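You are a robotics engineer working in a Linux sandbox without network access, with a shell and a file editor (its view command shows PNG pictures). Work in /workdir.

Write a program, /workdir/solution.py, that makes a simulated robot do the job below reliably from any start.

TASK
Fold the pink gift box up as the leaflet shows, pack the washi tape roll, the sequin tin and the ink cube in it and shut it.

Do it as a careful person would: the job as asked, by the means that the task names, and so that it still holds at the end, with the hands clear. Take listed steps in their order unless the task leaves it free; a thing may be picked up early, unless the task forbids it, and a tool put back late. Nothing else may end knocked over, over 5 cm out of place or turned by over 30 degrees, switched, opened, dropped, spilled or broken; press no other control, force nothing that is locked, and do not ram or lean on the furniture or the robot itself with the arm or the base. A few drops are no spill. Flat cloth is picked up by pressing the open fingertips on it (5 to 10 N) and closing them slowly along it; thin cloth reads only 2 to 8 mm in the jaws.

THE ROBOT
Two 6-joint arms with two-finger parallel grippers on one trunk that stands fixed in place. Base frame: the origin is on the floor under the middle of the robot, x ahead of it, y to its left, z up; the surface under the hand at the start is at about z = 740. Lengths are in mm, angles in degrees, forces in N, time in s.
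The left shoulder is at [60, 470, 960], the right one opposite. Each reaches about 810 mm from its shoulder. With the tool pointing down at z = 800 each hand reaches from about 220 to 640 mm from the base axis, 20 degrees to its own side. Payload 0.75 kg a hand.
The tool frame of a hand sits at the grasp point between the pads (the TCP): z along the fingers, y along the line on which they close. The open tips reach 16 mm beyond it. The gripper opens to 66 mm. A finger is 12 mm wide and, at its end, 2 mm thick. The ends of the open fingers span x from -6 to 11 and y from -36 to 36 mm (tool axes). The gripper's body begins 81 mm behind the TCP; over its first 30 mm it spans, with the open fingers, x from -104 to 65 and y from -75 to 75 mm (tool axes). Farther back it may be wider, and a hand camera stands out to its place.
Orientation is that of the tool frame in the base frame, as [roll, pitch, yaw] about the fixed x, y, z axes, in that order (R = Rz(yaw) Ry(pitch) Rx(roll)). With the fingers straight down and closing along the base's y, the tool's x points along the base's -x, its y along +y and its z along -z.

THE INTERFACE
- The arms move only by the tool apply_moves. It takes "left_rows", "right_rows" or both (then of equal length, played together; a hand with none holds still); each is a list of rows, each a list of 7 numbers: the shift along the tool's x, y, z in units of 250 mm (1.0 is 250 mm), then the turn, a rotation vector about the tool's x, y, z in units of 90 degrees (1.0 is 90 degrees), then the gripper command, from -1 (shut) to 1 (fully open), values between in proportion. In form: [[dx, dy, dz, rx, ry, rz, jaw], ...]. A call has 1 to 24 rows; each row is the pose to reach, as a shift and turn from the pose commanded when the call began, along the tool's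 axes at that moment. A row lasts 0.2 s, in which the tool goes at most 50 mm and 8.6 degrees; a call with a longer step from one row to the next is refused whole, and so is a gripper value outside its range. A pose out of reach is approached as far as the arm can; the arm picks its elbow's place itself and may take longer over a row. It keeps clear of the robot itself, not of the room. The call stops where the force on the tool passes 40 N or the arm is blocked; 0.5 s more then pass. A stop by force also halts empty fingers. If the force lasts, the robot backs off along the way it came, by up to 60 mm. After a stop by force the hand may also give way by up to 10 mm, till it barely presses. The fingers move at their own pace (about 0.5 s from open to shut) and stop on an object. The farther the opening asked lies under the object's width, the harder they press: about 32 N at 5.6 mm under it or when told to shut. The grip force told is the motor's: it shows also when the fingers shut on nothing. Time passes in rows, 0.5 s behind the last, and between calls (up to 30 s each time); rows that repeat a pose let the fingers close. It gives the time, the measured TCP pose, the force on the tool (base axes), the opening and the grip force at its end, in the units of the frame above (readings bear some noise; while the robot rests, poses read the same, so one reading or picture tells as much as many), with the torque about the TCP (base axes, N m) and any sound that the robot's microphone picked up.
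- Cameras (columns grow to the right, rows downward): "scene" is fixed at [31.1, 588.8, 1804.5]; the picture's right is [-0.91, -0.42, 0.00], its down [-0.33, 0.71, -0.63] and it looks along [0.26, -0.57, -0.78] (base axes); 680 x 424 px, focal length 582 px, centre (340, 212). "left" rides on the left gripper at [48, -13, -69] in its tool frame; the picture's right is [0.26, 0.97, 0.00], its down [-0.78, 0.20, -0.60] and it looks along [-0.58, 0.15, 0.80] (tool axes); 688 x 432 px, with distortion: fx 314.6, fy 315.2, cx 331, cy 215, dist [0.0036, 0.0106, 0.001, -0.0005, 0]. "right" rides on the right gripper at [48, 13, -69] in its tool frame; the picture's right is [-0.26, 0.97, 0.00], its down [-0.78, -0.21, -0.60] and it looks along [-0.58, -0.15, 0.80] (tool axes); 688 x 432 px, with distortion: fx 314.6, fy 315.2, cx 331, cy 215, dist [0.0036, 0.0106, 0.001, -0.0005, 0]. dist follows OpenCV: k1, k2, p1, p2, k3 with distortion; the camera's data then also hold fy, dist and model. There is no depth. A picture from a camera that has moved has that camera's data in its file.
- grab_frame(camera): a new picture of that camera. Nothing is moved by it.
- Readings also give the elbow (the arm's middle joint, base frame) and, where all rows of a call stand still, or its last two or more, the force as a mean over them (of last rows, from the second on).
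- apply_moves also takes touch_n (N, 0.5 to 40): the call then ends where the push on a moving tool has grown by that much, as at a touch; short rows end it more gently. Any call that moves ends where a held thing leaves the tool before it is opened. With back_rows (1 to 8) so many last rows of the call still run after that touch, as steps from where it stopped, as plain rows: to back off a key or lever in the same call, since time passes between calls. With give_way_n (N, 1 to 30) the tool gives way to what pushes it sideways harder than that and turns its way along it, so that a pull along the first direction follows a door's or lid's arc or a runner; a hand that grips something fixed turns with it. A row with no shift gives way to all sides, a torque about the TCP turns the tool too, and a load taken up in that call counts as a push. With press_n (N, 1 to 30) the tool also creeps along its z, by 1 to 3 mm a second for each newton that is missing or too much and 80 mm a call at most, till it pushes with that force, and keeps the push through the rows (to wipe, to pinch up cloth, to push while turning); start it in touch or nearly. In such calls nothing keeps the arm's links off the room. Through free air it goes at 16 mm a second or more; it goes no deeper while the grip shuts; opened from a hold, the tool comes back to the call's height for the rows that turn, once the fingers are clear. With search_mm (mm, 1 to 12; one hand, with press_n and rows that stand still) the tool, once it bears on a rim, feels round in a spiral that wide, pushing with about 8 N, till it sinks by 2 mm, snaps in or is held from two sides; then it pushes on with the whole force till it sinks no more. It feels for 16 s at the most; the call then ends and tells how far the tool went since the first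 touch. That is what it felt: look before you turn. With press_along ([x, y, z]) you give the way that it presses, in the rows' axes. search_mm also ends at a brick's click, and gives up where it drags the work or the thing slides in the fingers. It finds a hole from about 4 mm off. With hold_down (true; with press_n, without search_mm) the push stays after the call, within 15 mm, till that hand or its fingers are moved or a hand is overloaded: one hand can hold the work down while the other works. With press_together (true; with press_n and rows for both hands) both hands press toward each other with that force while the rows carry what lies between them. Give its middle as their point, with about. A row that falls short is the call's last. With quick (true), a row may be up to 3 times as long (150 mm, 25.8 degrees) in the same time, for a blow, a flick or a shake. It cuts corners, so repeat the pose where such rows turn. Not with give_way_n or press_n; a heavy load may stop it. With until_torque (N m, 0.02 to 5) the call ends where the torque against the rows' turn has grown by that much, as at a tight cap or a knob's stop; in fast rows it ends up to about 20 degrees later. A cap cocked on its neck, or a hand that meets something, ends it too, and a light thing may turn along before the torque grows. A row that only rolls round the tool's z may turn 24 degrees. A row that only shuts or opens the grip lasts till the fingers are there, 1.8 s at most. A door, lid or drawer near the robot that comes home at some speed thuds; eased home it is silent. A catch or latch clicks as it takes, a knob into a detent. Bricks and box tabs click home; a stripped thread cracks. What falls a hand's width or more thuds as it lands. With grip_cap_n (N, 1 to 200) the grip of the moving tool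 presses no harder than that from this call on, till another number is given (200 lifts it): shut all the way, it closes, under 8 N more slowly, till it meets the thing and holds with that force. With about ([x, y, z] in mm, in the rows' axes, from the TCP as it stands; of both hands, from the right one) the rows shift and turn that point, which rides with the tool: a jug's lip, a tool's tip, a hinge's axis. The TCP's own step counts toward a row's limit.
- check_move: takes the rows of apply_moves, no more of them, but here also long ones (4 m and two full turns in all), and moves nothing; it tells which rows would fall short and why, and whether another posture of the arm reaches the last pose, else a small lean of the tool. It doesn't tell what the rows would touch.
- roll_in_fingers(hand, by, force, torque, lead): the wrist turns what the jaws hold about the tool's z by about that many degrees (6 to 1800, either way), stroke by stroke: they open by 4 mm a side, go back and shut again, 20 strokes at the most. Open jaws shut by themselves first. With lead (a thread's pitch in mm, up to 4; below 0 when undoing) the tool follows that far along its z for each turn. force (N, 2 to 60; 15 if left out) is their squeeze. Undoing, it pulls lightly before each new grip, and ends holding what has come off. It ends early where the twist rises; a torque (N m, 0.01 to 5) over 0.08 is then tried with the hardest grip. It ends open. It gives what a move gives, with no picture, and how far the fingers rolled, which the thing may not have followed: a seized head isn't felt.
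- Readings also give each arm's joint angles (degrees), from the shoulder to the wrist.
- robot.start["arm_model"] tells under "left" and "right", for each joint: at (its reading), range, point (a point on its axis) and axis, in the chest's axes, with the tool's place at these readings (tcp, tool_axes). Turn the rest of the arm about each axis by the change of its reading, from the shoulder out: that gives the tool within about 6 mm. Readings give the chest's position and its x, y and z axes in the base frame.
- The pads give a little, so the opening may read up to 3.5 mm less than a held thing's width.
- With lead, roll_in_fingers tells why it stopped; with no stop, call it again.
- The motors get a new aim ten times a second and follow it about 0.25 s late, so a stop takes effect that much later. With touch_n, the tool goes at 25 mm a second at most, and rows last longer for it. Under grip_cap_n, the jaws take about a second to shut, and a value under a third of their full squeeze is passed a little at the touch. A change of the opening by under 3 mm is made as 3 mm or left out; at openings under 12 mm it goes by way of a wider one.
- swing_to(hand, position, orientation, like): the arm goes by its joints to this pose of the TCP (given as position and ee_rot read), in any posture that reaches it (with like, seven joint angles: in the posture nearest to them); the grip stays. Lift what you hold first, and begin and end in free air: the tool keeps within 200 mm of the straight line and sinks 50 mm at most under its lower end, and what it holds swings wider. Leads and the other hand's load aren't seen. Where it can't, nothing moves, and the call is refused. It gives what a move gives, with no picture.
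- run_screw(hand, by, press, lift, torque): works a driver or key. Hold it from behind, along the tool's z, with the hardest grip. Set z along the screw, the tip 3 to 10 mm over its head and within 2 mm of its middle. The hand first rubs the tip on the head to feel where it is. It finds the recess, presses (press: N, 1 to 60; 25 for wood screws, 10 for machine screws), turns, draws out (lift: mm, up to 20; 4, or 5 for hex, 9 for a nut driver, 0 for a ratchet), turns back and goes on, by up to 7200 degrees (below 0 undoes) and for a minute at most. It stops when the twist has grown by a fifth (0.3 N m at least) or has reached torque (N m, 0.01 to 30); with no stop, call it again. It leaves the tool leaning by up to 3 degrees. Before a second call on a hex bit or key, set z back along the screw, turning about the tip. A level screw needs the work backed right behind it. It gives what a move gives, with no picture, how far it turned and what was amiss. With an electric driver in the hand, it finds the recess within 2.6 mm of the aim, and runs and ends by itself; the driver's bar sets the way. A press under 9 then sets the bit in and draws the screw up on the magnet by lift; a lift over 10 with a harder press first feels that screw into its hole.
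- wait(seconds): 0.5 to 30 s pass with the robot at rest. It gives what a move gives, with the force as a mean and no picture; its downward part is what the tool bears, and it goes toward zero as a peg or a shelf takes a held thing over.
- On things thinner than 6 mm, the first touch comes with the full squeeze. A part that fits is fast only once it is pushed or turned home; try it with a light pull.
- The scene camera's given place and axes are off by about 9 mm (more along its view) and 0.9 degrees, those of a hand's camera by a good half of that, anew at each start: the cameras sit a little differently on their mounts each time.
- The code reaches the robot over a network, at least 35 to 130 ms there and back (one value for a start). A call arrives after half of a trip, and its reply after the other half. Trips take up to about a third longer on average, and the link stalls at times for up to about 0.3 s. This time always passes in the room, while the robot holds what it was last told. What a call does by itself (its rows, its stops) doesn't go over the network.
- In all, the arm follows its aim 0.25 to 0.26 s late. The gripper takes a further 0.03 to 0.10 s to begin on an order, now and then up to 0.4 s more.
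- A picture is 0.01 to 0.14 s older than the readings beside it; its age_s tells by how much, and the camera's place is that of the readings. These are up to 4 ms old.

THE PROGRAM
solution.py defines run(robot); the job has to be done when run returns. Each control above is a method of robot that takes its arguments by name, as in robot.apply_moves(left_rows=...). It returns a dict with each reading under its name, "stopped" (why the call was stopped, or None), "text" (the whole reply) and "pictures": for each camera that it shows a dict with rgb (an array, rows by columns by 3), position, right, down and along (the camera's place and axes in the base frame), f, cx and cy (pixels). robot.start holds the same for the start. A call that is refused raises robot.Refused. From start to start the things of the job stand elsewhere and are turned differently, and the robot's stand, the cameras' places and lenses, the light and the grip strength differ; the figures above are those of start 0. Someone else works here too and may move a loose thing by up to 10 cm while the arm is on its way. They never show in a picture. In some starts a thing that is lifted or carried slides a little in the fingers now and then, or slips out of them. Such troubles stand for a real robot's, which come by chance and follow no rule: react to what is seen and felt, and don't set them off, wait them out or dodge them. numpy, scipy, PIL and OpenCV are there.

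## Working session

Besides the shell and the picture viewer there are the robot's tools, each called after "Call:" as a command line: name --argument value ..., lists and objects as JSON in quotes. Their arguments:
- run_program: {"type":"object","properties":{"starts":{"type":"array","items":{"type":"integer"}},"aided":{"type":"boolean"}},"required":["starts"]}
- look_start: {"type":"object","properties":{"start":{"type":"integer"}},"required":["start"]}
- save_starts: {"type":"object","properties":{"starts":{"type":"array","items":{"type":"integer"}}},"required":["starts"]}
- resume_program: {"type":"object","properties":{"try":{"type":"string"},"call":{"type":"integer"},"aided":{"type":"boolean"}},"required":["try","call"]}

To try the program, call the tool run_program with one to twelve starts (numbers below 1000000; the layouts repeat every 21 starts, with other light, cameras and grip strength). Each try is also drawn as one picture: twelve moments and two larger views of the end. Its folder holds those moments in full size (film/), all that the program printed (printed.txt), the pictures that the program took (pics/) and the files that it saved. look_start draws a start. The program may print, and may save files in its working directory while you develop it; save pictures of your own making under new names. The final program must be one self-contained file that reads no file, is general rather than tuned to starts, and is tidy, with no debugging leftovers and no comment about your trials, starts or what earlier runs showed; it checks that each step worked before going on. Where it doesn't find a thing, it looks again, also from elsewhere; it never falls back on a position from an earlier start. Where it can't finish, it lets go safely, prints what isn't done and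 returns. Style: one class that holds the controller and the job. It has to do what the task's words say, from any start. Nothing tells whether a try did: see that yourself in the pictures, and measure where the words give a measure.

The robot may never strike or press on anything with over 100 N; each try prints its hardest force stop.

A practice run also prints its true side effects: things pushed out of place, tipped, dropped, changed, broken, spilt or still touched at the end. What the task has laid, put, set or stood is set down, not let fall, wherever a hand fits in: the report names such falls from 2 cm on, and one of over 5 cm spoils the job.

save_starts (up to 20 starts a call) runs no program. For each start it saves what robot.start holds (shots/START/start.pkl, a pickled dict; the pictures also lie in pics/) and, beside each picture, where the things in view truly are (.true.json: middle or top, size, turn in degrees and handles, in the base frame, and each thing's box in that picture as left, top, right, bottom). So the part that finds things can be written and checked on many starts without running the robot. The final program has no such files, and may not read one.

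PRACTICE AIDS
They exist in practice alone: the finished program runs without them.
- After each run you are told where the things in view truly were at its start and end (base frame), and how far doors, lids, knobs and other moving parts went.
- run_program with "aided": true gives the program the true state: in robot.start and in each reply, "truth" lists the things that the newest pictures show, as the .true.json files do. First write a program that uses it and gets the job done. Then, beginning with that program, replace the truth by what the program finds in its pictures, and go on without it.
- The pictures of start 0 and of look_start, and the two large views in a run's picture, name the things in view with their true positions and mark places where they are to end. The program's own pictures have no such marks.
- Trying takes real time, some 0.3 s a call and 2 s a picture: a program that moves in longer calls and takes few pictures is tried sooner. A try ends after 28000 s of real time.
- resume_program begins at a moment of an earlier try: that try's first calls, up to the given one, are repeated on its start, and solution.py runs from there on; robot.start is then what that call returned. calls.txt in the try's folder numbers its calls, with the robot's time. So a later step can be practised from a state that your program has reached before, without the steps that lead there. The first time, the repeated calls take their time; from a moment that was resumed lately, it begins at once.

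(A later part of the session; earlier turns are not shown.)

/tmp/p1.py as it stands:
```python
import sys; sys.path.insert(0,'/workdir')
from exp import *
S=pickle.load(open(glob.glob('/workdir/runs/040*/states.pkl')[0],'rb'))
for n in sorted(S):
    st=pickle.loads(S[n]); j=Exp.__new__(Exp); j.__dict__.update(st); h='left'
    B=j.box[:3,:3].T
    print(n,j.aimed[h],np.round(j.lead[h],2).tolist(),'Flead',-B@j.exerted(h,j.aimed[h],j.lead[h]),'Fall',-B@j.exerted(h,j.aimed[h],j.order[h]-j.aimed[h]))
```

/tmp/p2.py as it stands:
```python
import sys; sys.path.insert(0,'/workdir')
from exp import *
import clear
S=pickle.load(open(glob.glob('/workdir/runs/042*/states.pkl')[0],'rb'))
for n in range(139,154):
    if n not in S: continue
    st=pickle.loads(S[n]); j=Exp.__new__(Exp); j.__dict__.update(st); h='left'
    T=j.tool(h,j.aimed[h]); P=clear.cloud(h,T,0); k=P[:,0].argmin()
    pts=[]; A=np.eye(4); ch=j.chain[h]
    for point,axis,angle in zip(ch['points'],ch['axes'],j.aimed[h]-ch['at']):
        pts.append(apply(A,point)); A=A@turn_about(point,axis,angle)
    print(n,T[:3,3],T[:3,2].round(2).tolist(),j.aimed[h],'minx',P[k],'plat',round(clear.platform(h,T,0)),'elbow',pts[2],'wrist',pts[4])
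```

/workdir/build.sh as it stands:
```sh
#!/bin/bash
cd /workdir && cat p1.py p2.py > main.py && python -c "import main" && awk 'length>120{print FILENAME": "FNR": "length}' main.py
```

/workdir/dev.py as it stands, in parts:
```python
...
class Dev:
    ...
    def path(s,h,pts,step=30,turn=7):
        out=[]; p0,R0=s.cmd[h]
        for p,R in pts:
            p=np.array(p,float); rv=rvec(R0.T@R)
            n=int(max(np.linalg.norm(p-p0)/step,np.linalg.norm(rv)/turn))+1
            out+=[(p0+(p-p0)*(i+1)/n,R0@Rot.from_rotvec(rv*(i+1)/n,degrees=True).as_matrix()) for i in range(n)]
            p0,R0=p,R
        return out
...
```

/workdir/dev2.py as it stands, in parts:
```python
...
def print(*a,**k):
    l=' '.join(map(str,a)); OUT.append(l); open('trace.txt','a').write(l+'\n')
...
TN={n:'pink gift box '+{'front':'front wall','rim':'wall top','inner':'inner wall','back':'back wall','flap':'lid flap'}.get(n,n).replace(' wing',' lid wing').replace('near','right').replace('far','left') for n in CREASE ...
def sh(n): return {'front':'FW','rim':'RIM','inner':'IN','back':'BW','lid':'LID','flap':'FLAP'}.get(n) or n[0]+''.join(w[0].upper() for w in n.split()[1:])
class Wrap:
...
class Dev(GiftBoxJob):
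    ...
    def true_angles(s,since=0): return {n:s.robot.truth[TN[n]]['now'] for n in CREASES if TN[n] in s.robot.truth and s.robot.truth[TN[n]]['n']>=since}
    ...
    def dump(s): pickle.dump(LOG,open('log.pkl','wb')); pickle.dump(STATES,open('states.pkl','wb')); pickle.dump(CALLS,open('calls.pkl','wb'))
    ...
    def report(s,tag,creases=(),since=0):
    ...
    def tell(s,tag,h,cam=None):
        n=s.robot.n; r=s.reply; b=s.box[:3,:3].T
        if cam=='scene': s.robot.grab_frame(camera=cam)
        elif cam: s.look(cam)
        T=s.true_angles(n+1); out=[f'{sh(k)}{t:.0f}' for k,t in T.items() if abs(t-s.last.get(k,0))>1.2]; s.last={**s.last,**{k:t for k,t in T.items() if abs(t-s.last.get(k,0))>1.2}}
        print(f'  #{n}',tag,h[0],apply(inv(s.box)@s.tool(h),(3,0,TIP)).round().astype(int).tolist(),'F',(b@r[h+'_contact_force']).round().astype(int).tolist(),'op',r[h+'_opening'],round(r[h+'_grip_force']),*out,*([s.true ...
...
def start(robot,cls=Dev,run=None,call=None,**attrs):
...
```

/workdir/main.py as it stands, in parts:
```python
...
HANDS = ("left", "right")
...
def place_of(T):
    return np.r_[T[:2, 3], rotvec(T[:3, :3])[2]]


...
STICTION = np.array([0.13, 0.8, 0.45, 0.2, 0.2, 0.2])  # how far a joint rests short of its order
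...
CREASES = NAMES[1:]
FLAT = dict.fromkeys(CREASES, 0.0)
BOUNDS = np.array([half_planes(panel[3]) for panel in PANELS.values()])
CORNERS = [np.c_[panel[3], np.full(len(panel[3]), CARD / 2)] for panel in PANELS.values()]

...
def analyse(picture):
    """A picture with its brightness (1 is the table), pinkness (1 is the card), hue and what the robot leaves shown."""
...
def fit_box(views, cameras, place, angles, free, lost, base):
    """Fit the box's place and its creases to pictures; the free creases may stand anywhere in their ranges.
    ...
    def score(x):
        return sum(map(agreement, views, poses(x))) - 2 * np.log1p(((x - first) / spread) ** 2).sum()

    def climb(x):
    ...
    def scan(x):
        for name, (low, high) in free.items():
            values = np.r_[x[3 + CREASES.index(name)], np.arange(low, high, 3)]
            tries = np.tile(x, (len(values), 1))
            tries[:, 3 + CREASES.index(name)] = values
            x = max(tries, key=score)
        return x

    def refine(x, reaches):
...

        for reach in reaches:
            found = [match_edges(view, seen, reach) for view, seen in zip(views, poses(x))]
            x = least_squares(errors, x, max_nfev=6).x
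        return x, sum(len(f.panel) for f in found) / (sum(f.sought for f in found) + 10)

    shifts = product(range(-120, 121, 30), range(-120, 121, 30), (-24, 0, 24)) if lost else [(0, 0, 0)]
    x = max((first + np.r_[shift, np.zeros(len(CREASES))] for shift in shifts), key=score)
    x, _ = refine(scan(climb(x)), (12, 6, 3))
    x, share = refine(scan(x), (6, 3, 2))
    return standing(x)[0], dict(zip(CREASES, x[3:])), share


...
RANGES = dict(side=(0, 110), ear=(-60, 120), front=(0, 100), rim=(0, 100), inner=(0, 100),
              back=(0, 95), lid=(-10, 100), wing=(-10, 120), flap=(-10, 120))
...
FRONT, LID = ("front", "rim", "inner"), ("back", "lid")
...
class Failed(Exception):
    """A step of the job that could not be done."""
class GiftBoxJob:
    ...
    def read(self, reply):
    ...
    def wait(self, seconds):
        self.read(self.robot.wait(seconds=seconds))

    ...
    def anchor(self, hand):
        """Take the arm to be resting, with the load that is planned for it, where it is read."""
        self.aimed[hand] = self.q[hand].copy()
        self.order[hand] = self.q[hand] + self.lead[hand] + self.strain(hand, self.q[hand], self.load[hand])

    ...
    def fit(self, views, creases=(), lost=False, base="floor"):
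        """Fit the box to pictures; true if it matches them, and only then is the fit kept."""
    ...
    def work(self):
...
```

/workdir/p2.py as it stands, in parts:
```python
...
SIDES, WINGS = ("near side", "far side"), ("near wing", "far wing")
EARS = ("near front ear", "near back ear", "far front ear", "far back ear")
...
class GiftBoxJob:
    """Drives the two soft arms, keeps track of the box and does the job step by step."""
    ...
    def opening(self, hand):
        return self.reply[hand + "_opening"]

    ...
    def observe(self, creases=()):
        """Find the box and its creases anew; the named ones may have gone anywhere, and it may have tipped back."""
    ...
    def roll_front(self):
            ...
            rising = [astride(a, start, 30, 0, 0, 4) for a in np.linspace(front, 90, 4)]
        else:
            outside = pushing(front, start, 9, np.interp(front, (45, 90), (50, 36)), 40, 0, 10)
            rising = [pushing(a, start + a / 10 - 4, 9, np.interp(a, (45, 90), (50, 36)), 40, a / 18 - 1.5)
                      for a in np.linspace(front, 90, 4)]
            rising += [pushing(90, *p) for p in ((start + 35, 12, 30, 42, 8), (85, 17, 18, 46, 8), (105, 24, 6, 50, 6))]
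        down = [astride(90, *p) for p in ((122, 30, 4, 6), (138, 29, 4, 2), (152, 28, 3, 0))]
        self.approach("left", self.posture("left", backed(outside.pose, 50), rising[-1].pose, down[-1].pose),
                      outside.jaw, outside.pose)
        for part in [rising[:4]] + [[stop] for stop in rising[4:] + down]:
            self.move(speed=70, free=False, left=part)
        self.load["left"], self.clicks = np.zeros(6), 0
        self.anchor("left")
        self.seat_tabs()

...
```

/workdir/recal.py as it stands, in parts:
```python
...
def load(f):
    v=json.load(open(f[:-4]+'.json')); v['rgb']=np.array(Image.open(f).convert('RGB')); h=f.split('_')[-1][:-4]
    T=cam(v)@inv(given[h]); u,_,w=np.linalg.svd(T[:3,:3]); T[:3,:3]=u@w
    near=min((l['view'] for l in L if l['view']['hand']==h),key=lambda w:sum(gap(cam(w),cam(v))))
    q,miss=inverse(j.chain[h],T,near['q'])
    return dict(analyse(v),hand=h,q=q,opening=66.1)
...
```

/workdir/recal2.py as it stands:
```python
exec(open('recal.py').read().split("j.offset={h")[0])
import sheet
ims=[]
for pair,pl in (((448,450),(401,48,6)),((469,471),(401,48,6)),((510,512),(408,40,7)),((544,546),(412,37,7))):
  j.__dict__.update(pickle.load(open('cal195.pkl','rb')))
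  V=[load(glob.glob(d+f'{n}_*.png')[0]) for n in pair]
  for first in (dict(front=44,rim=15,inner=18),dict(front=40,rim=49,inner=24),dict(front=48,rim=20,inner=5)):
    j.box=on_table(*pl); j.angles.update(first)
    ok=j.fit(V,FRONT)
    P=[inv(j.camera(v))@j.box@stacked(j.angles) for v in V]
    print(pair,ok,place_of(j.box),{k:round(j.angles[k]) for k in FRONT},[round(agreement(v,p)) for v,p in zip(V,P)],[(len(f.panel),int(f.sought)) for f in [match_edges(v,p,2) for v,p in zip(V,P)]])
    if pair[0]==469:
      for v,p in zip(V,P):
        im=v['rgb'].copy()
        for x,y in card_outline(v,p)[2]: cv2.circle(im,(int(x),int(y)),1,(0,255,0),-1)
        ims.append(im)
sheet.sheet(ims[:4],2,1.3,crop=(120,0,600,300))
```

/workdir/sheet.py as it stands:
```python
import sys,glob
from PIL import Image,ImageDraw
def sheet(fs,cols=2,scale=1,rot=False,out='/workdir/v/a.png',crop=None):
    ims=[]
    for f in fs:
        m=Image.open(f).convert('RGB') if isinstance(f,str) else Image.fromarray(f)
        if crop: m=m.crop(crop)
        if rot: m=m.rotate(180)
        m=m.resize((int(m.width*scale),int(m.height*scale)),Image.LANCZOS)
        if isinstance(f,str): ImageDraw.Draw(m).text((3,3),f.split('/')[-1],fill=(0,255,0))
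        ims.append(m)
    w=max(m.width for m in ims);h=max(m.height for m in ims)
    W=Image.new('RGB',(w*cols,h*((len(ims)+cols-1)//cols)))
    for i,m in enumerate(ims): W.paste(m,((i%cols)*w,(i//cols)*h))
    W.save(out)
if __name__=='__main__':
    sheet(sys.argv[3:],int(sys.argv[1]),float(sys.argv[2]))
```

View /workdir/v/a.png

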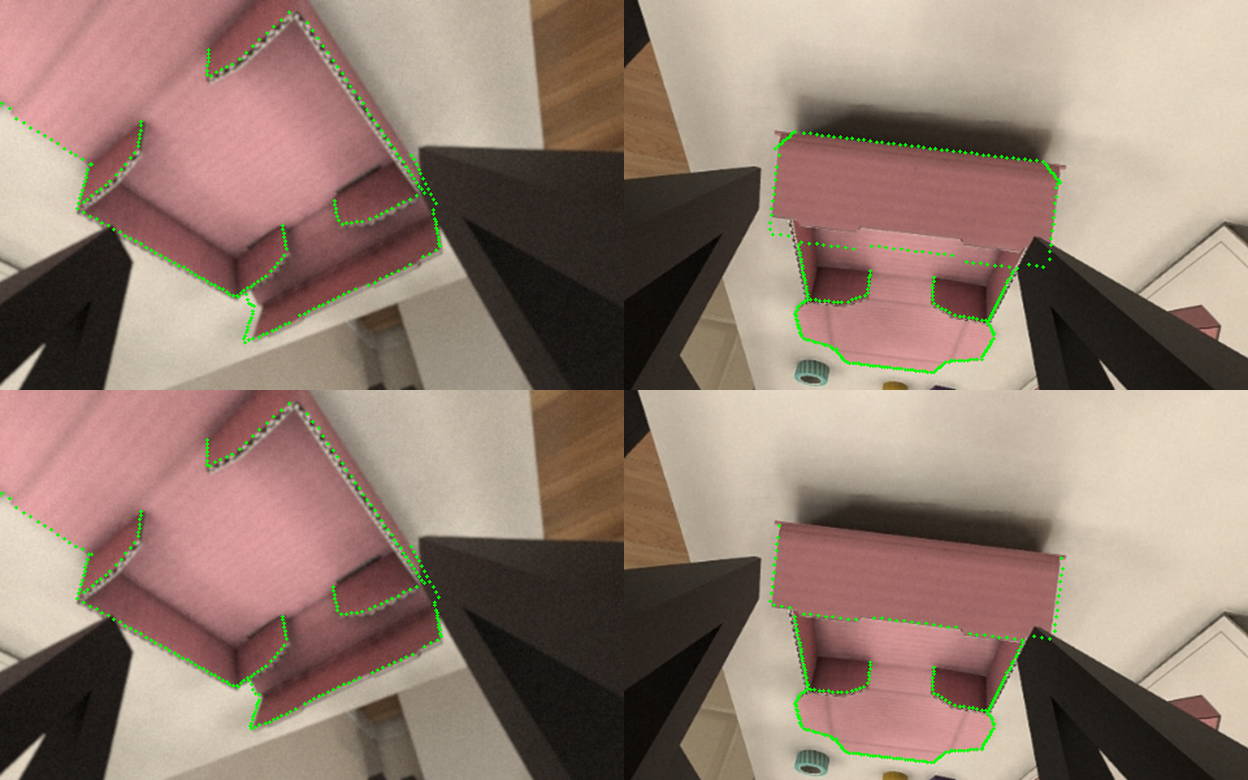

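```bash
cd /workdir && python3 - <<'E'
import pickle,numpy as np
from main import *
np.set_printoptions(precision=2,suppress=True,linewidth=200)
for r in ('104_start195','105_start195'):
    S=pickle.load(open(f'runs/{r}/states.pkl','rb'))
    for n in list(S)[::3]+[list(S)[-1]]:
        s=pickle.loads(S[n]); print(r[:3],n,s['stiction']['left']/STICTION,s['stiction']['right']/STICTION)
C=pickle.load(open('runs/105_start195/calls.pkl','rb'))
for c in C:
    if 403<=c[0]<=425 and c[1]=='apply_moves': print(c[0],round(c[3],1),c[6][-2:],c[4]['left_joint angles'],c[4]['left_contact_force'],c[4]['left_wrist_torque'])
for c in C:
    if c[4].get('stopped'): print(c[0],c[6],c[4]['stopped'])
E
cat > rolltest.py <<'E'
import sys; sys.path.insert(0,'/workdir')
from dev2 import *
import dev2
class Re(Dev):
    def back_off(s):
        s.tell('stop','left','left'); s.tell('stop','right','scene')
        dev2.print('   true',{sh(k):v for k,v in s.true_angles().items()}, s.reply['left_joint angles'])
        Dev.back_off(s)
    def seat_tabs(s): raise Failed('test abort')
def run(robot):
    j=Re.__new__(Re); j.robot=Wrap(robot,398); j.q={}
    j.__dict__.update(pickle.loads(pickle.load(open('/workdir/runs/104_start195/states.pkl','rb'))[401]))
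    j.__dict__.update(pickle.load(open('/workdir/cal195.pkl','rb')))
    j.angles.update(front=39,rim=19,inner=8)
    j.read(robot.start); j.clicks=0; j.last={}
    for h in HANDS:
        j.lead[h]=np.zeros(6); j.load[h]=np.zeros(6); j.jaw[h]=66; j.anchor(h)
    j.stiction['left']=1.5*STICTION
    j.__dict__.update(watch=dict.fromkeys('roll_front'.split(),None),most=2,limit=1150,until=())
    j.tries=Counter({k:min(v,1) for k,v in j.tries.items()})
    t=time.time()
    try: j.work()
    except SystemExit: pass
    finally: j.dump(); builtins.print(f'real {time.time()-t:.0f}s')
E
cp rolltest.py solution.py
```

```text
104 28 [1. 1. 1. 1. 1. 1.] [1. 1. 1. 1. 1. 1.]
104 68 [1. 1. 1. 1. 1. 1.] [1. 1. 1. 1. 1. 1.]
104 126 [0.9  1.05 0.57 0.3  0.69 0.3 ] [1. 1. 1. 1. 1. 1.]
104 165 [0.82 1.11 0.4  0.95 0.45 0.3 ] [1. 1. 1. 1. 1. 1.]
104 206 [0.92 1.11 0.4  0.95 0.45 0.3 ] [1.17 1.   1.05 0.3  1.   1.  ]
104 259 [0.92 1.11 0.4  0.95 0.45 0.3 ] [1.17 1.   1.18 0.3  1.   0.3 ]
104 319 [0.88 0.99 0.65 0.93 0.3  0.3 ] [1.17 1.   1.18 0.3  1.   0.3 ]
104 368 [1.02 0.99 0.67 1.33 0.32 1.5 ] [1.27 1.   0.39 0.3  0.9  0.43]
104 442 [1.02 0.92 0.65 0.81 0.74 1.08] [1.27 1.   0.39 0.3  0.3  0.43]
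104 452 [1.02 0.92 0.65 0.81 0.74 1.08] [1.27 1.   0.39 0.3  0.3  0.43]
105 402 [1.02 0.99 0.67 1.33 0.32 1.5 ] [1.27 1.   0.39 0.3  0.3  0.43]
105 462 [1.01 1.06 0.83 1.2  0.89 1.07] [1.43 1.   0.39 0.3  0.3  0.43]
403 872.7 [('swing', 907), ('move', 825)] [46.3, 4.8, 0.0, 112.2, 5.0, 45.4, -16.6] [2.2, -2.2, -0.6] [0.02, 0.06, 0.0]
404 874.2 [('swing', 909), ('move', 825)] [46.3, 4.8, 0.0, 112.2, 4.9, 45.4, -16.6] [3.3, -1.8, -1.2] [0.02, 0.04, 0.01]
405 875.3 [('settle', 856), ('move', 825)] [46.3, 4.7, 0.0, 112.2, 4.9, 45.4, -16.6] [2.9, -2.2, -1.0] [0.0, 0.03, 0.03]
406 878.1 [('pin', 1095), ('move', 825)] [46.3, 4.7, 0.0, 112.2, 4.9, 45.4, -16.6] [2.3, -1.7, -1.2] [0.01, 0.06, -0.04]
408 882.8 [('swing', 907), ('move', 825)] [14.1, 27.8, 0.0, 126.2, 86.5, 47.5, -54.1] [-1.0, 0.7, 2.9] [-0.07, 0.05, -0.13]
409 884.0 [('swing', 909), ('move', 825)] [20.1, 34.8, 0.0, 122.7, 95.6, 44.5, -59.1] [-3.0, 2.5, 4.4] [-0.03, 0.05, -0.08]
410 885.0 [('settle', 856), ('move', 825)] [19.7, 34.6, 0.0, 121.9, 93.6, 44.5, -57.5] [-1.2, 0.0, -4.8] [0.11, -0.04, 0.1]
411 886.1 [('settle', 856), ('move', 825)] [19.9, 34.5, 0.0, 122.3, 94.8, 44.5, -58.3] [4.2, -0.8, -4.8] [-0.07, 0.02, -0.12]
412 888.5 [('roll_front', 1359), ('move', 825)] [32.6, 28.8, 0.0, 111.7, 63.6, 31.7, -14.1] [-2.6, 3.7, 0.8] [-0.05, 0.17, -0.04]
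414 890.1 [('roll_front', 1359), ('move', 825)] [35.7, 29.7, 0.0, 107.1, 46.0, 31.6, 5.5] [-5.5, 6.0, 10.3] [-0.29, -0.07, 0.12]
416 892.0 [('roll_front', 1359), ('move', 825)] [40.0, 32.2, 0.0, 98.7, 19.1, 39.1, 33.7] [-2.5, 4.1, 8.4] [-0.28, -0.13, 0.1]
418 893.7 [('roll_front', 1359), ('move', 825)] [44.2, 37.2, 0.0, 88.4, 3.7, 51.6, 49.2] [-3.6, 3.1, 5.0] [-0.29, -0.06, 0.06]
420 895.2 [('roll_front', 1359), ('move', 825)] [46.7, 42.2, 0.0, 80.7, -0.8, 59.1, 54.3] [-2.3, 2.5, 3.2] [-0.26, -0.09, 0.05]
422 896.5 [('roll_front', 1359), ('move', 825)] [46.7, 42.4, 0.0, 81.0, -0.6, 57.9, 54.0] [1.7, -2.5, 5.2] [0.0, 0.07, 0.0]
424 897.8 [('roll_front', 1359), ('move', 825)] [46.7, 42.6, 0.0, 81.2, -0.6, 57.4, 53.8] [0.6, -2.3, 5.7] [0.06, 0.03, -0.02]
```

Call:
resume_program --try "103_start195" --call 398 --aided true

```text
start 195: the program ran to its end; ended at 924 s after 36 calls; force stops 0; side effects: none; picture: runs/106_start195/film.png
truly, at the start (base frame, mm): pink gift box middle [429.0, 17.0, 741.0], turned 173.0 degrees; washi tape roll middle [342.0, -314.0, 750.0], turned -99.0 degrees; pink gift box inside top [429.0, 15.0, 743.0], turned 173.0 degrees; sequin tin middle [467.0, -339.0, 750.0], turned -68.0 degrees; ink cube middle [536.0, -327.0, 750.0], turned -99.0 degrees; price board middle [409.0, -487.0, 777.0], turned -90.0 degrees; header sign middle [489.0, -487.0, 779.0], turned -90.0 degrees; stand post middle [574.0, -452.0, 835.0], turned -90.0 degrees; ball nut middle [329.0, -455.0, 752.0], turned -90.0 degrees; stand post middle [574.0, -522.0, 835.0], turned -90.0 degrees; parts holder middle [492.0, -487.0, 752.0], turned -90.0 degrees; ball nut middle [329.0, -519.0, 752.0], turned -90.0 degrees; pink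 gift box lid flap middle [394.0, -248.0, 741.0], turned to 0.0 degrees (shut 90.0, open 0.0); pink gift box right back ear middle [314.0, -62.0, 741.0], turned to 0.0 degrees (shut 90.0, open 0.0); pink gift box right side middle [326.0, 30.0, 741.0], turned to 0.0 degrees (shut 90.0, open 0.0); charm peg middle [393.0, -646.0, 758.0], turned -90.0 degrees
truly, at the end (base frame, mm): pink gift box middle [406.0, 37.0, 742.0], turned -173.0 degrees; washi tape roll middle [342.0, -314.0, 750.0], turned -99.0 degrees; pink gift box inside top [406.0, 35.0, 743.0], turned -173.0 degrees; sequin tin middle [467.0, -339.0, 750.0], turned -68.0 degrees; ink cube middle [536.0, -327.0, 750.0], turned -99.0 degrees; pink gift box inner wall middle [396.0, 119.0, 797.0], turned to 32.5 degrees (shut 90.0, open 0.0); pink gift box wall top middle [394.0, 136.0, 779.0], turned to 55.9 degrees (shut 90.0, open 0.0); pink gift box front wall middle [396.0, 123.0, 759.0], turned to 49.6 degrees (shut 90.0, open 0.0); pink gift box right back ear middle [358.0, -37.0, 763.0], turned to 90.3 degrees (shut 90.0, open 0.0); pink gift box left front ear middle [450.0, 111.0, 764.0], turned to 89.1 degrees (shut 90.0, open 0.0); pink gift box right front ear middle [346.0, 99.0, 763.0], turned to 89.4 degrees (shut 90.0, open 0.0); pink gift box back wall middle [416.0, -57.0, 742.0], turned to 0.0 degrees (shut 90.0, open 0.0); pink gift box right lid wing middle [333.0, -159.0, 742.0], turned to 0.5 degrees (shut 90.0, open 0.0); pink gift box right side middle [325.0, 28.0, 764.0], turned to 91.4 degrees (shut 90.0, open 0.0); pink gift box lid middle [426.0, -145.0, 742.0], turned to -0.0 degrees (shut 90.0, open 0.0); pink gift box left back ear middle [469.0, -23.0, 764.0], turned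 to 93.4 degrees (shut 90.0, open 0.0)
truly, parts that move: pink gift box lid flap turns from 90 (shut) to 0 (open) degrees: 0 at the start, 0 to 0.4 on the way, 0.4 at the end; pink gift box right back ear turns from 90 (shut) to 0 (open) degrees: 0 at the start, 0 to 90.5 on the way, 90.3 at the end; pink gift box right side turns from 90 (shut) to 0 (open) degrees: 0 at the start, 0 to 91.6 on the way, 91.4 at the end; pink gift box inner wall turns from 90 (shut) to 0 (open) degrees: 24.8 at the start, 24.7 to 60.5 on the way, 32.5 at the end; pink gift box wall top turns from 90 (shut) to 0 (open) degrees: 4.2 at the start, 4.1 to 97.9 on the way, 55.9 at the end; pink gift box front wall turns from 90 (shut) to 0 (open) degrees: 37 at the start, 36.9 to 90.7 on the way, 49.6 at the end; pink gift box left front ear turns from 90 (shut) to 0 (open) degrees: 93 at the start, 89.1 to 93.5 on the way, 89.1 at the end; pink gift box right front ear turns from 90 (shut) to 0 (open) degrees: 89.2 at the start, 89.1 to 93.1 on the way, 89.4 at the end
real 114s
```

```bash
cd /workdir && cp main_103.py solution.py; cut -c1-220 runs/106_start195/trace.txt
```

```text
  #407 roll_front:1359 l [3, 82, 58] F [-3, 3, 1] op 40.3 0
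  #408 roll_front:1359 l [1, 76, 49] F [-2, 3, 8] op 40.8 1
  #409 roll_front:1359 l [2, 75, 44] F [-2, 4, 7] op 46.3 1
  #410 roll_front:1359 l [2, 73, 38] F [-3, 4, 5] op 50.4 1
  #411 roll_front:1359 l [2, 65, 29] F [-4, 5, 6] op 40.6 0
  #412 roll_front:1359 l [-1, 63, 23] F [1, -3, 5] op 30.7 1
  #413 roll_front:1359 l [-1, 63, 20] F [1, -3, 6] op 21.1 2
Trying to roll the front wall over: test abort.
  #413 stop l [-1, 63, 20] F [1, -3, 6] op 21.1 2 FW89 RIM98 IN59 fS91 fFE90 fBE94 nS91 nFE90 nBE90 [405.  49.   6.] 0
  #414 stop r [0, -34, 3] F [1, 0, 16] op 0.0 26 [405.  49.   6.] 0
   true {'FW': 88.6, 'RIM': 97.9, 'IN': 59.1, 'BW': 0.1, 'LID': -0.0, 'fS': 90.9, 'fFE': 89.6, 'fBE': 93.7, 'fW': 0.4, 'nS': 91.4, 'nFE': 89.6, 'nBE': 90.5, 'nW': 0.5} [46.5, 42.5, 0.0, 81.1, -0.7, 57.8, 53.8]
  at #415 ['roll_front:1362', 'seat_tabs:9']
#421 t901 roll the front wall over (from 398): [404  42   6]  FW94(50) RIM20(56) IN11(32)
  #426 FIT FAILED [406.  41.   7.] [404.1  41.8   5.5]
Trying to roll the front wall over: the box has moved.
  #426 stop l [1, 148, 168] F [3, -3, -1] op 66.0 0 [406.  41.   7.] 0
  #427 stop r [-2, -36, 3] F [4, 1, 17] op 0.0 26 [406.  41.   7.] 0
   true {'FW': 50.0, 'RIM': 55.9, 'IN': 32.5, 'BW': 0.1, 'LID': -0.1, 'fS': 90.9, 'fFE': 89.1, 'fBE': 93.4, 'fW': 0.4, 'nS': 91.4, 'nFE': 89.4, 'nBE': 90.3, 'nW': 0.5} [32.4, 13.3, 0.0, 101.3, 18.6, 58.3, -68.9]
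  at #428 ['roll_front:1328', 'pin:1096', 'glance:1057']
#434 t924 roll the front wall over (from 421): [403  37   6]  FW90(50) RIM26(56) IN12(32)
```

```bash
cd /workdir && ls runs/105_start195/film runs/106_start195/film runs/106_start195/pics | tr '\n' ' '; python3 - <<'E'
import sheet,glob
from PIL import Image
f=['runs/103_start195/film/08_844s.png','runs/103_start195/film/09_1047s.png','runs/103_start195/film/10_1227s.png']+sorted(glob.glob('runs/106_start195/pics/*scene.png'))[-2:-1]
print(Image.open(f[0]).size,Image.open(f[-1]).size)
sheet.sheet(f,2,1.9,crop=(90,90,420,400))
E
awk '$2>1030&&$2<1060||$2>1210&&$2<1240{printf "%s:%s:%s ",$1,$2,substr($4,1,4)}' runs/103_start195/calls.txt
```

```text
runs/105_start195/film: 00_0s.png 01_39s.png 02_82s.png 03_110s.png 04_160s.png 05_224s.png 06_315s.png 07_440s.png 08_613s.png 09_721s.png 10_844s.png 11_954s.png  runs/106_start195/film: 00_859s.png 01_859s.png 02_886s.png 03_886s.png 04_886s.png 05_886s.png 06_912s.png 07_912s.png 08_912s.png 09_912s.png 10_924s.png 11_924s.png  runs/106_start195/pics: 452_left.json 452_left.png 456_left.json 456_left.png 468_left.json 468_left.png 469_scene.json 469_scene.png 473_right.json 473_right.png 475_left.json 475_left.png 480_left.json 480_left.png 481_left.json 481_left.png 482_scene.json 482_scene.png 486_right.json 486_right.png 488_left.json 488_left.png (640, 400) (680, 424)
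479:1034.8:appl 480:1036.0:appl 481:1037.1:appl 482:1041.0:appl 483:1042.4:appl 484:1043.6:appl 485:1047.0:appl 486:1049.9:appl 487:1053.6:appl 488:1053.7:grab 489:1058.5:appl 490:1058.6:grab 559:1213.5:appl 560:1217.2:appl 561:1218.7:appl 562:1220.6:appl 563:1222.2:appl 564:1223.7:appl 565:1225.1:appl 566:1227.0:appl 567:1228.2:appl 568:1231.7:appl 569:1235.4:appl 570:1235.5:grab 571:1239.3:appl 572:1239.4:grab 
```

View /workdir/v/a.png

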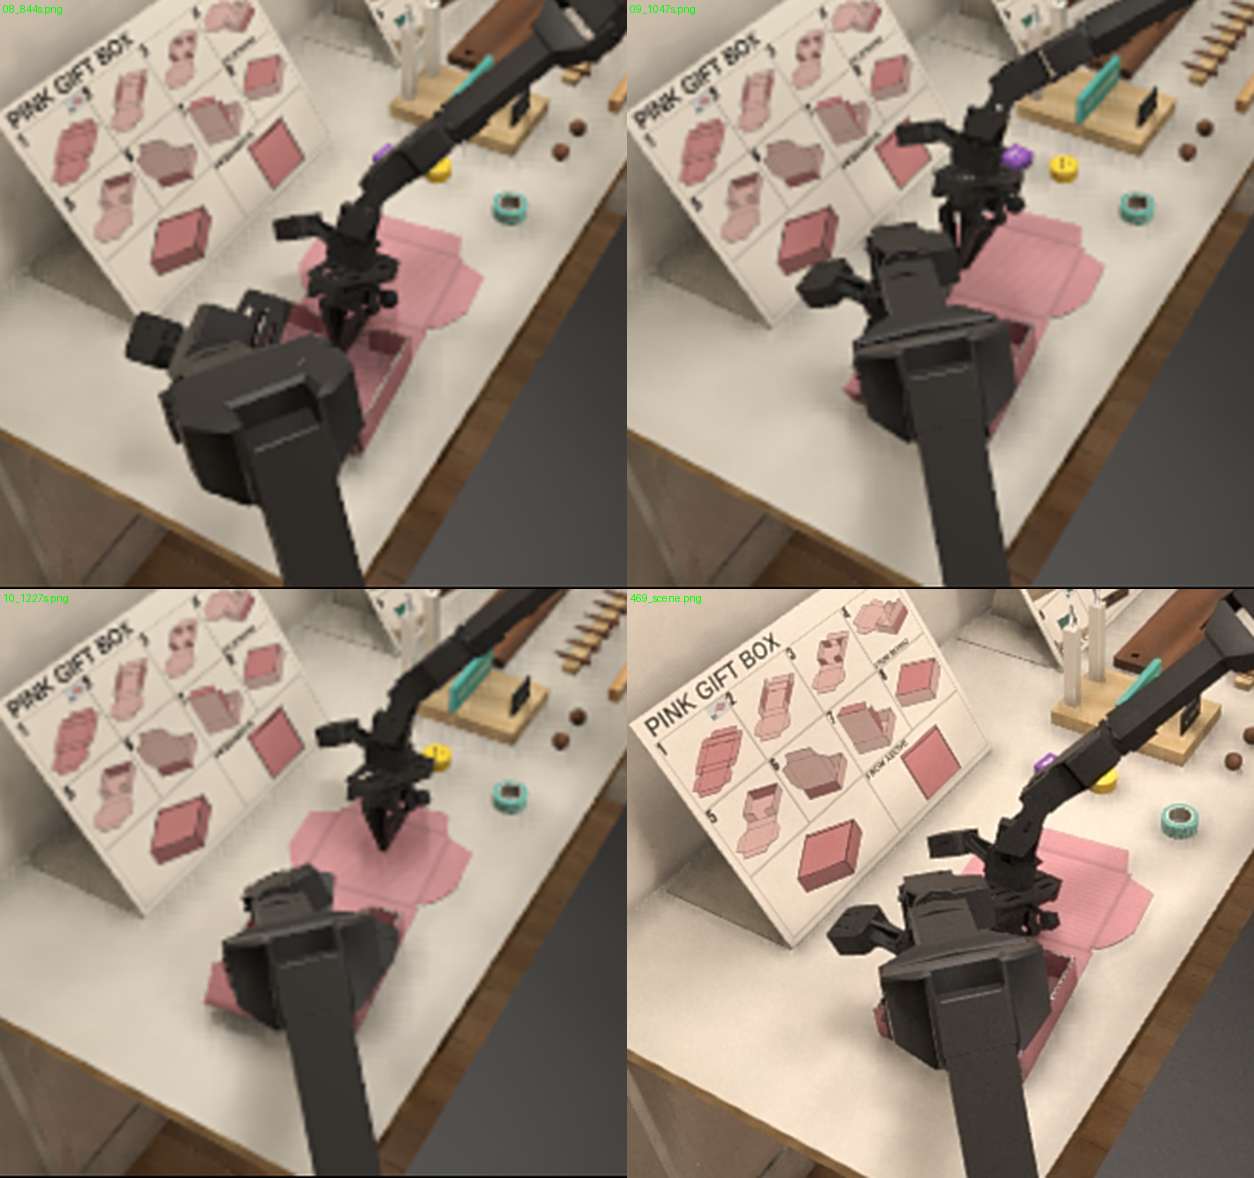

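```bash
cd /workdir && python3 - <<'E'
s=open('p1.py').read()
old='''    x, _ = refine(scan(climb(x)), (12, 6, 3))
    x, share = refine(scan(x), (6, 3, 2))
'''
new='''    starts = [climb(x)]
    if "front" in free:  # a half-rolled front wall is easily taken for an upright one
        starts.append(np.r_[starts[0][:3], [{**angles, **HALF_ROLLED}[name] for name in CREASES]])
    fits = [refine(scan(refine(scan(start), (12, 6, 3))[0]), (6, 3, 2)) for start in starts]
    x, share = max(fits, key=lambda fit: score(fit[0]))
'''
assert old in s
s=s.replace(old,new).replace('''FLAT = dict.fromkeys(CREASES, 0.0)
''','''FLAT = dict.fromkeys(CREASES, 0.0)
HALF_ROLLED = dict(front=50.0, rim=50.0, inner=25.0)
''')
open('p1.py','w').write(s)
E
./build.sh; python3 recal2.py
cat > t8.py <<'E'
import pickle,glob,sys,time,numpy as np
import main, main_103
from main import *
from dev2 import TN
np.set_printoptions(precision=1,suppress=True)
for d in sorted(glob.glob('runs/*/log.pkl'))[::-1][:60]:
    try: L=pickle.load(open(d,'rb'))
    except Exception as e: continue
    N={l['n']:l for l in L}
    for l in L:
        if 'fit' in l and 'front' in l['fit'][1] and len(l['fit'][1])==3 and all(n in N for n in l['fit'][0]):
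            V=[analyse(N[n]['view']) for n in l['fit'][0]]; C=[N[n]['cam'] for n in l['fit'][0]]
            free={n:RANGES[n] for n in FRONT}; out=[]
            for m in (main_103,main):
                t=time.time(); b,a,sh=m.fit_box(V,C,place_of(l['box']),l['angles'],free,False,'floor'); out.append((round(a['front']),round(a['rim']+a['inner']),round(sh,2),round(time.time()-t,1)))
            T=[l['truth'][TN[n]]['now'] for n in FRONT]
            print(d[5:-8],l['n'],(round(T[0]),round(T[1]+T[2])),*out,'BAD' if abs(out[1][0]-T[0])>6 or abs(out[1][1]-T[1]-T[2])>14 else '',flush=True)
E
(timeout 500 python3 t8.py > t8.out 2>&1 &)
cat > solution.py <<'E'
import sys,pickle; sys.path.insert(0,'/workdir')
from dev2 import *
import dev2
def run(robot):
    j=Dev.__new__(Dev); j.robot=Wrap(robot,412); j.q={}
    j.__dict__.update(pickle.loads(pickle.load(open('/workdir/runs/104_start195/states.pkl','rb'))[401]))
    j.__dict__.update(pickle.load(open('/workdir/cal195.pkl','rb')))
    j.read(robot.start); j.last={}
    dev2.print(robot.start['text'])
    j.tell('stop','left','left'); j.tell('stop','right','right'); j.tell('stop','right','scene')
    j.wait(1); j.tell('wait','left','left')
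    dev2.print({sh(k):v for k,v in j.true_angles().items()})
E
```

```text
(448, 450) True [401.4  48.7   5.6] {'front': 39, 'rim': 2, 'inner': 23} [2786, 1659] [(208, 225), (309, 321)]
(448, 450) True [401.4  48.7   5.6] {'front': 39, 'rim': 3, 'inner': 22} [2786, 1656] [(208, 225), (311, 334)]
(448, 450) True [401.4  48.7   5.6] {'front': 39, 'rim': 3, 'inner': 22} [2786, 1655] [(207, 225), (311, 334)]
(469, 471) True [412.8  15.3   5.2] {'front': 54, 'rim': 47, 'inner': 16} [2561, 1248] [(224, 236), (235, 253)]
(469, 471) True [412.8  15.3   5.2] {'front': 54, 'rim': 47, 'inner': 16} [2563, 1248] [(224, 236), (235, 253)]
(469, 471) True [412.8  15.3   5.2] {'front': 54, 'rim': 47, 'inner': 16} [2563, 1248] [(224, 236), (235, 253)]
(510, 512) True [411.8   9.5   7.1] {'front': 54, 'rim': 49, 'inner': 17} [2538, 1298] [(211, 225), (236, 258)]
(510, 512) True [411.8   9.5   7.1] {'front': 54, 'rim': 49, 'inner': 18} [2538, 1298] [(211, 225), (236, 259)]
(510, 512) True [411.8   9.5   7.1] {'front': 54, 'rim': 49, 'inner': 18} [2538, 1297] [(211, 225), (236, 259)]
(544, 546) True [414.8  10.1   7.2] {'front': 54, 'rim': 50, 'inner': 18} [2568, 1337] [(209, 226), (241, 258)]
(544, 546) True [414.8  10.1   7.2] {'front': 54, 'rim': 49, 'inner': 19} [2568, 1337] [(208, 225), (242, 259)]
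(544, 546) True [414.8  10.1   7.2] {'front': 54, 'rim': 49, 'inner': 19} [2569, 1337] [(208, 225), (242, 259)]
```

Call:
resume_program --try "103_start195" --call 412 --aided true

```text
start 195: the program ran to its end; ended at 888 s after 5 calls; force stops 1, the hardest at 41 N; side effects: gift box is still touched; gift box inner is still touched; picture: runs/107_start195/film.png
truly, at the start (base frame, mm): pink gift box middle [429.0, 17.0, 741.0], turned 173.0 degrees; washi tape roll middle [342.0, -314.0, 750.0], turned -99.0 degrees; pink gift box inside top [429.0, 15.0, 743.0], turned 173.0 degrees; sequin tin middle [467.0, -339.0, 750.0], turned -68.0 degrees; ink cube middle [536.0, -327.0, 750.0], turned -99.0 degrees; price board middle [409.0, -487.0, 777.0], turned -90.0 degrees; header sign middle [489.0, -487.0, 779.0], turned -90.0 degrees; stand post middle [574.0, -452.0, 835.0], turned -90.0 degrees; ball nut middle [329.0, -455.0, 752.0], turned -90.0 degrees; stand post middle [574.0, -522.0, 835.0], turned -90.0 degrees; parts holder middle [492.0, -487.0, 752.0], turned -90.0 degrees; ball nut middle [329.0, -519.0, 752.0], turned -90.0 degrees; pink gift box lid flap middle [394.0, -248.0, 741.0], turned to 0.0 degrees (shut 90.0, open 0.0); pink gift box right back ear middle [314.0, -62.0, 741.0], turned to 0.0 degrees (shut 90.0, open 0.0); pink gift box right side middle [326.0, 30.0, 741.0], turned to 0.0 degrees (shut 90.0, open 0.0); charm peg middle [393.0, -646.0, 758.0], turned -90.0 degrees
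truly, at the end (base frame, mm): pink gift box middle [412.0, 43.0, 741.0], turned -175.0 degrees; washi tape roll middle [342.0, -314.0, 750.0], turned -99.0 degrees; pink gift box inside top [412.0, 42.0, 743.0], turned -175.0 degrees; sequin tin middle [467.0, -339.0, 750.0], turned -68.0 degrees; pink gift box wall top middle [406.0, 110.0, 787.0], turned to 76.6 degrees (shut 90.0, open 0.0); pink gift box front wall middle [406.0, 114.0, 764.0], turned to 91.3 degrees (shut 90.0, open 0.0); pink gift box inner wall middle [408.0, 85.0, 784.0], turned to 21.6 degrees (shut 90.0, open 0.0); pink gift box back wall middle [421.0, -51.0, 742.0], turned to 0.2 degrees (shut 90.0, open 0.0); pink gift box left back ear middle [473.0, -18.0, 763.0], turned to 93.7 degrees (shut 90.0, open 0.0); pink gift box right back ear middle [363.0, -29.0, 763.0], turned to 90.5 degrees (shut 90.0, open 0.0); pink gift box left front ear middle [460.0, 107.0, 763.0], turned to 108.2 degrees (shut 90.0, open 0.0); pink gift box left side middle [493.0, 51.0, 764.0], turned to 91.1 degrees (shut 90.0, open 0.0); pink gift box right side middle [331.0, 36.0, 764.0], turned to 91.1 degrees (shut 90.0, open 0.0); pink gift box lid middle [429.0, -139.0, 742.0], turned to -0.2 degrees (shut 90.0, open 0.0); pink gift box left lid wing middle [522.0, -134.0, 742.0], turned to 0.4 degrees (shut 90.0, open 0.0); pink gift box right lid wing middle [335.0, -150.0, 742.0], turned to 0.5 degrees (shut 90.0, open 0.0)
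truly, parts that move: pink gift box lid flap turns from 90 (shut) to 0 (open) degrees: 0 at the start, 0 to 0 on the way, 0 at the end; pink gift box right back ear turns from 90 (shut) to 0 (open) degrees: 0 at the start, 0 to 90.5 on the way, 90.5 at the end; pink gift box right side turns from 90 (shut) to 0 (open) degrees: 0 at the start, 0 to 91.6 on the way, 91.1 at the end; pink gift box inner wall turns from 90 (shut) to 0 (open) degrees: 24.8 at the start, 8.1 to 24.8 on the way, 21.6 at the end; pink gift box wall top turns from 90 (shut) to 0 (open) degrees: 4.2 at the start, 4.1 to 84.9 on the way, 76.6 at the end; pink gift box front wall turns from 90 (shut) to 0 (open) degrees: 37 at the start, 36.9 to 91.8 on the way, 91.3 at the end; pink gift box left front ear turns from 90 (shut) to 0 (open) degrees: 93 at the start, 93 to 120.8 on the way, 108.2 at the end; pink gift box right front ear turns from 90 (shut) to 0 (open) degrees: 89.2 at the start, 89.1 to 119.8 on the way, 113.8 at the end
```

```bash
cd /workdir && cp main_103.py solution.py; cut -c1-400 runs/107_start195/trace.txt | head -40; wc -l t8.out; grep -c BAD t8.out; grep BAD t8.out; head -8 t8.out
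```

```text
clock: 885.6
left_position: [402.1, 135.1, 797.8]
left_ee_rot: [-167.4, 0.0, -175.5]
left_contact_force: [1.7, 0.9, 6.2]
left_wrist_torque: [-0.13, 0.09, -0.2]
left_opening: 49.4
left_grip_force: 0.1
left_joint angles: [40.7, 32.8, 0.0, 95.9, 13.0, 43.1, 36.3]
left_elbow: [221.0, 331.0, 1179.9]
right_position: [412.5, 4.8, 754.1]
right_ee_rot: [151.1, 3.4, 178.4]
right_contact_force: [0.1, -1.4, 5.3]
right_wrist_torque: [-0.04, 0.07, 0.02]
right_opening: 0.0
right_grip_force: 25.6
right_joint angles: [48.1, 49.9, 0.0, 76.8, 30.7, 32.4, 25.6]
right_elbow: [239.0, -271.0, 1108.0]
left joints allow a turn about the tool's z of: [210.0, -130.0]
chest position: [-0.3, -0.1, 960.0]
chest axes: [[1.0, 0.0, 0.0003], [0.0, 1.0, 0.0], [-0.0003, 0.0, 1.0]]
stops so far: 2, the hardest at 41 N
stopped in row 3 (left hand): the force on the tool passed its limit at 41 N (the readings are from after the stop); the commanded pose is now the measured one
  #412 stop l [4, 80, 43] F [2, 1, 6] op 49.4 0 FW92 RIM77 IN20 fS91 fFE119 fBE94 nS91 nFE114 nBE90 [412.  43.   5.] 0
  #413 stop r [7, -42, 4] F [0, -1, 5] op 0.0 26 fFE113 [412.  43.   5.] 0
  #414 stop r [7, -42, 4] F [0, -1, 5] op 0.0 26 IN22 fFE110 [412.  43.   5.] 0
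  #416 wait l [4, 80, 43] F [2, 0, 5] op 49.7 0 fFE108 [412.  43.   5.] 0
{'FW': 91.3, 'RIM': 76.6, 'IN': 21.6, 'BW': 0.2, 'LID': -0.2, 'fS': 91.1, 'fFE': 108.3, 'fBE': 93.7, 'fW': 0.4, 'nS': 91.1, 'nFE': 113.8, 'nBE': 90.5, 'nW': 0.5}
28 t8.out
4
081_start35 436 (89, 179) (89, 189, np.float64(0.91), 1.2) (89, 154, np.float64(0.95), 3.0) BAD
081_start30 500 (89, 179) (89, 189, np.float64(0.92), 1.6) (89, 154, np.float64(0.95), 3.0) BAD
081_start28 414 (89, 179) (89, 189, np.float64(0.91), 1.6) (90, 160, np.float64(0.95), 2.6) BAD
081_start25 412 (89, 179) (90, 190, np.float64(0.92), 1.4) (90, 150, np.float64(0.94), 2.5) BAD
106_start195 421 (50, 88) (94, 30, np.float64(0.73), 1.2) (51, 86, np.float64(0.89), 2.6) 
106_start195 434 (50, 88) (90, 37, np.float64(0.73), 1.5) (50, 90, np.float64(0.89), 2.5) 
105_start195 447 (89, 179) (88, 189, np.float64(0.93), 1.3) (88, 189, np.float64(0.93), 2.8) 
104_start195 401 (39, 29) (41, 26, np.float64(0.93), 1.4) (41, 26, np.float64(0.92), 3.0) 
104_start195 442 (89, 179) (88, 189, np.float64(0.92), 1.4) (88, 190, np.float64(0.93), 2.5) 
081_start35 395 (40, 33) (41, 28, np.float64(0.92), 1.2) (38, 34, np.float64(0.92), 2.9) 
081_start35 436 (89, 179) (89, 189, np.float64(0.91), 1.2) (89, 154, np.float64(0.95), 3.0) BAD
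081_start33 357 (41, 32) (42, 29, np.float64(0.95), 1.7) (42, 29, np.float64(0.95), 2.6) 
```

```bash
cd /workdir && cp p1_103.py p1.py && python3 - <<'E'
s=open('p2.py').read()
old='''                      outside.jaw, outside.pose)
'''
new='''                      outside.jaw, outside.pose)
        self.angles.update(front=50, rim=50, inner=25)  # as it springs back if it is let go on the way
'''
assert s.count(old)==1
open('p2.py','w').write(s.replace(old,new))
E
./build.sh
cat > rolltest.py <<'E'
import sys; sys.path.insert(0,'/workdir')
from dev2 import *
import dev2
class Re(Dev):
    def back_off(s):
        s.tell('stop','left','left')
        dev2.print('   true',{sh(k):v for k,v in s.true_angles().items() if k in FRONT+SIDES+EARS[::2]})
        Dev.back_off(s)
    def seat_tabs(s): raise Failed('test abort')
def run(robot):
    j=Re.__new__(Re); j.robot=Wrap(robot,412); j.q={}
    j.__dict__.update(pickle.loads(pickle.load(open('/workdir/runs/104_start195/states.pkl','rb'))[401]))
    j.__dict__.update(pickle.load(open('/workdir/cal195.pkl','rb')))
    j.angles.update(front=50,rim=50,inner=25)
    j.read(robot.start); j.clicks=0; j.last={}
    for h in HANDS:
        j.lead[h]=np.zeros(6); j.load[h]=np.zeros(6); j.jaw[h]=j.opening(h); j.anchor(h)
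    j.__dict__.update(watch=dict.fromkeys('roll_front'.split(),'own'),most=2,limit=1250,until=())
    j.tries=Counter({k:min(v,1) for k,v in j.tries.items()})
    t=time.time()
    try:
        GiftBoxJob.back_off(j); j.observe(FRONT); j.report('start',FRONT); j.work()
    except SystemExit: pass
    finally: j.dump(); builtins.print(f'real {time.time()-t:.0f}s')
E
cp rolltest.py solution.py
```

```text
(no output)
```

Call:
resume_program --try "103_start195" --call 412 --aided true

```text
start 195: the program ran to its end; ended at 1048 s after 78 calls; force stops 3, the hardest at 46 N; side effects: none; picture: runs/108_start195/film.png
truly, at the start (base frame, mm): pink gift box middle [429.0, 17.0, 741.0], turned 173.0 degrees; washi tape roll middle [342.0, -314.0, 750.0], turned -99.0 degrees; pink gift box inside top [429.0, 15.0, 743.0], turned 173.0 degrees; sequin tin middle [467.0, -339.0, 750.0], turned -68.0 degrees; ink cube middle [536.0, -327.0, 750.0], turned -99.0 degrees; price board middle [409.0, -487.0, 777.0], turned -90.0 degrees; header sign middle [489.0, -487.0, 779.0], turned -90.0 degrees; stand post middle [574.0, -452.0, 835.0], turned -90.0 degrees; ball nut middle [329.0, -455.0, 752.0], turned -90.0 degrees; stand post middle [574.0, -522.0, 835.0], turned -90.0 degrees; parts holder middle [492.0, -487.0, 752.0], turned -90.0 degrees; ball nut middle [329.0, -519.0, 752.0], turned -90.0 degrees; pink gift box lid flap middle [394.0, -248.0, 741.0], turned to 0.0 degrees (shut 90.0, open 0.0); pink gift box right back ear middle [314.0, -62.0, 741.0], turned to 0.0 degrees (shut 90.0, open 0.0); pink gift box right side middle [326.0, 30.0, 741.0], turned to 0.0 degrees (shut 90.0, open 0.0); charm peg middle [393.0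, -646.0, 758.0], turned -90.0 degrees
truly, at the end (base frame, mm): pink gift box middle [419.0, 27.0, 742.0], turned -173.0 degrees; washi tape roll middle [342.0, -314.0, 750.0], turned -99.0 degrees; pink gift box inside top [419.0, 26.0, 743.0], turned -173.0 degrees; sequin tin middle [467.0, -339.0, 750.0], turned -68.0 degrees; ink cube middle [536.0, -327.0, 750.0], turned -99.0 degrees; pink gift box inner wall middle [407.0, 113.0, 802.0], turned to 23.7 degrees (shut 90.0, open 0.0); pink gift box wall top middle [406.0, 126.0, 780.0], turned to 47.5 degrees (shut 90.0, open 0.0); pink gift box right back ear middle [372.0, -47.0, 763.0], turned to 90.3 degrees (shut 90.0, open 0.0); pink gift box front wall middle [407.0, 112.0, 759.0], turned to 51.3 degrees (shut 90.0, open 0.0); pink gift box left front ear middle [462.0, 100.0, 763.0], turned to 93.3 degrees (shut 90.0, open 0.0); pink gift box right front ear middle [358.0, 88.0, 763.0], turned to 90.8 degrees (shut 90.0, open 0.0); pink gift box back wall middle [431.0, -66.0, 742.0], turned to 0.0 degrees (shut 90.0, open 0.0); pink gift box right side middle [338.0, 17.0, 764.0], turned to 91.4 degrees (shut 90.0, open 0.0); pink gift box right lid wing middle [350.0, -169.0, 742.0], turned to 0.6 degrees (shut 90.0, open 0.0); pink gift box left back ear middle [482.0, -32.0, 763.0], turned to 93.5 degrees (shut 90.0, open 0.0); pink gift box lid middle [442.0, -154.0, 742.0], turned to -0.0 degrees (shut 90.0, open 0.0)
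truly, parts that move: pink gift box lid flap turns from 90 (shut) to 0 (open) degrees: 0 at the start, 0 to 0.4 on the way, 0.4 at the end; pink gift box right back ear turns from 90 (shut) to 0 (open) degrees: 0 at the start, 0 to 90.5 on the way, 90.3 at the end; pink gift box right side turns from 90 (shut) to 0 (open) degrees: 0 at the start, 0 to 91.4 on the way, 91.4 at the end; pink gift box wall top turns from 90 (shut) to 0 (open) degrees: 77.1 at the start, 43.6 to 85.8 on the way, 47.5 at the end; pink gift box front wall turns from 90 (shut) to 0 (open) degrees: 91.6 at the start, 26.5 to 91.6 on the way, 51.3 at the end; pink gift box inner wall turns from 90 (shut) to 0 (open) degrees: 20.2 at the start, 20.2 to 32.5 on the way, 23.7 at the end; pink gift box back wall turns from 90 (shut) to 0 (open) degrees: 0.2 at the start, 0 to 0.2 on the way, 0 at the end; pink gift box left back ear turns from 90 (shut) to 0 (open) degrees: 93.7 at the start, 93.5 to 93.7 on the way, 93.5 at the end
real 276s
```

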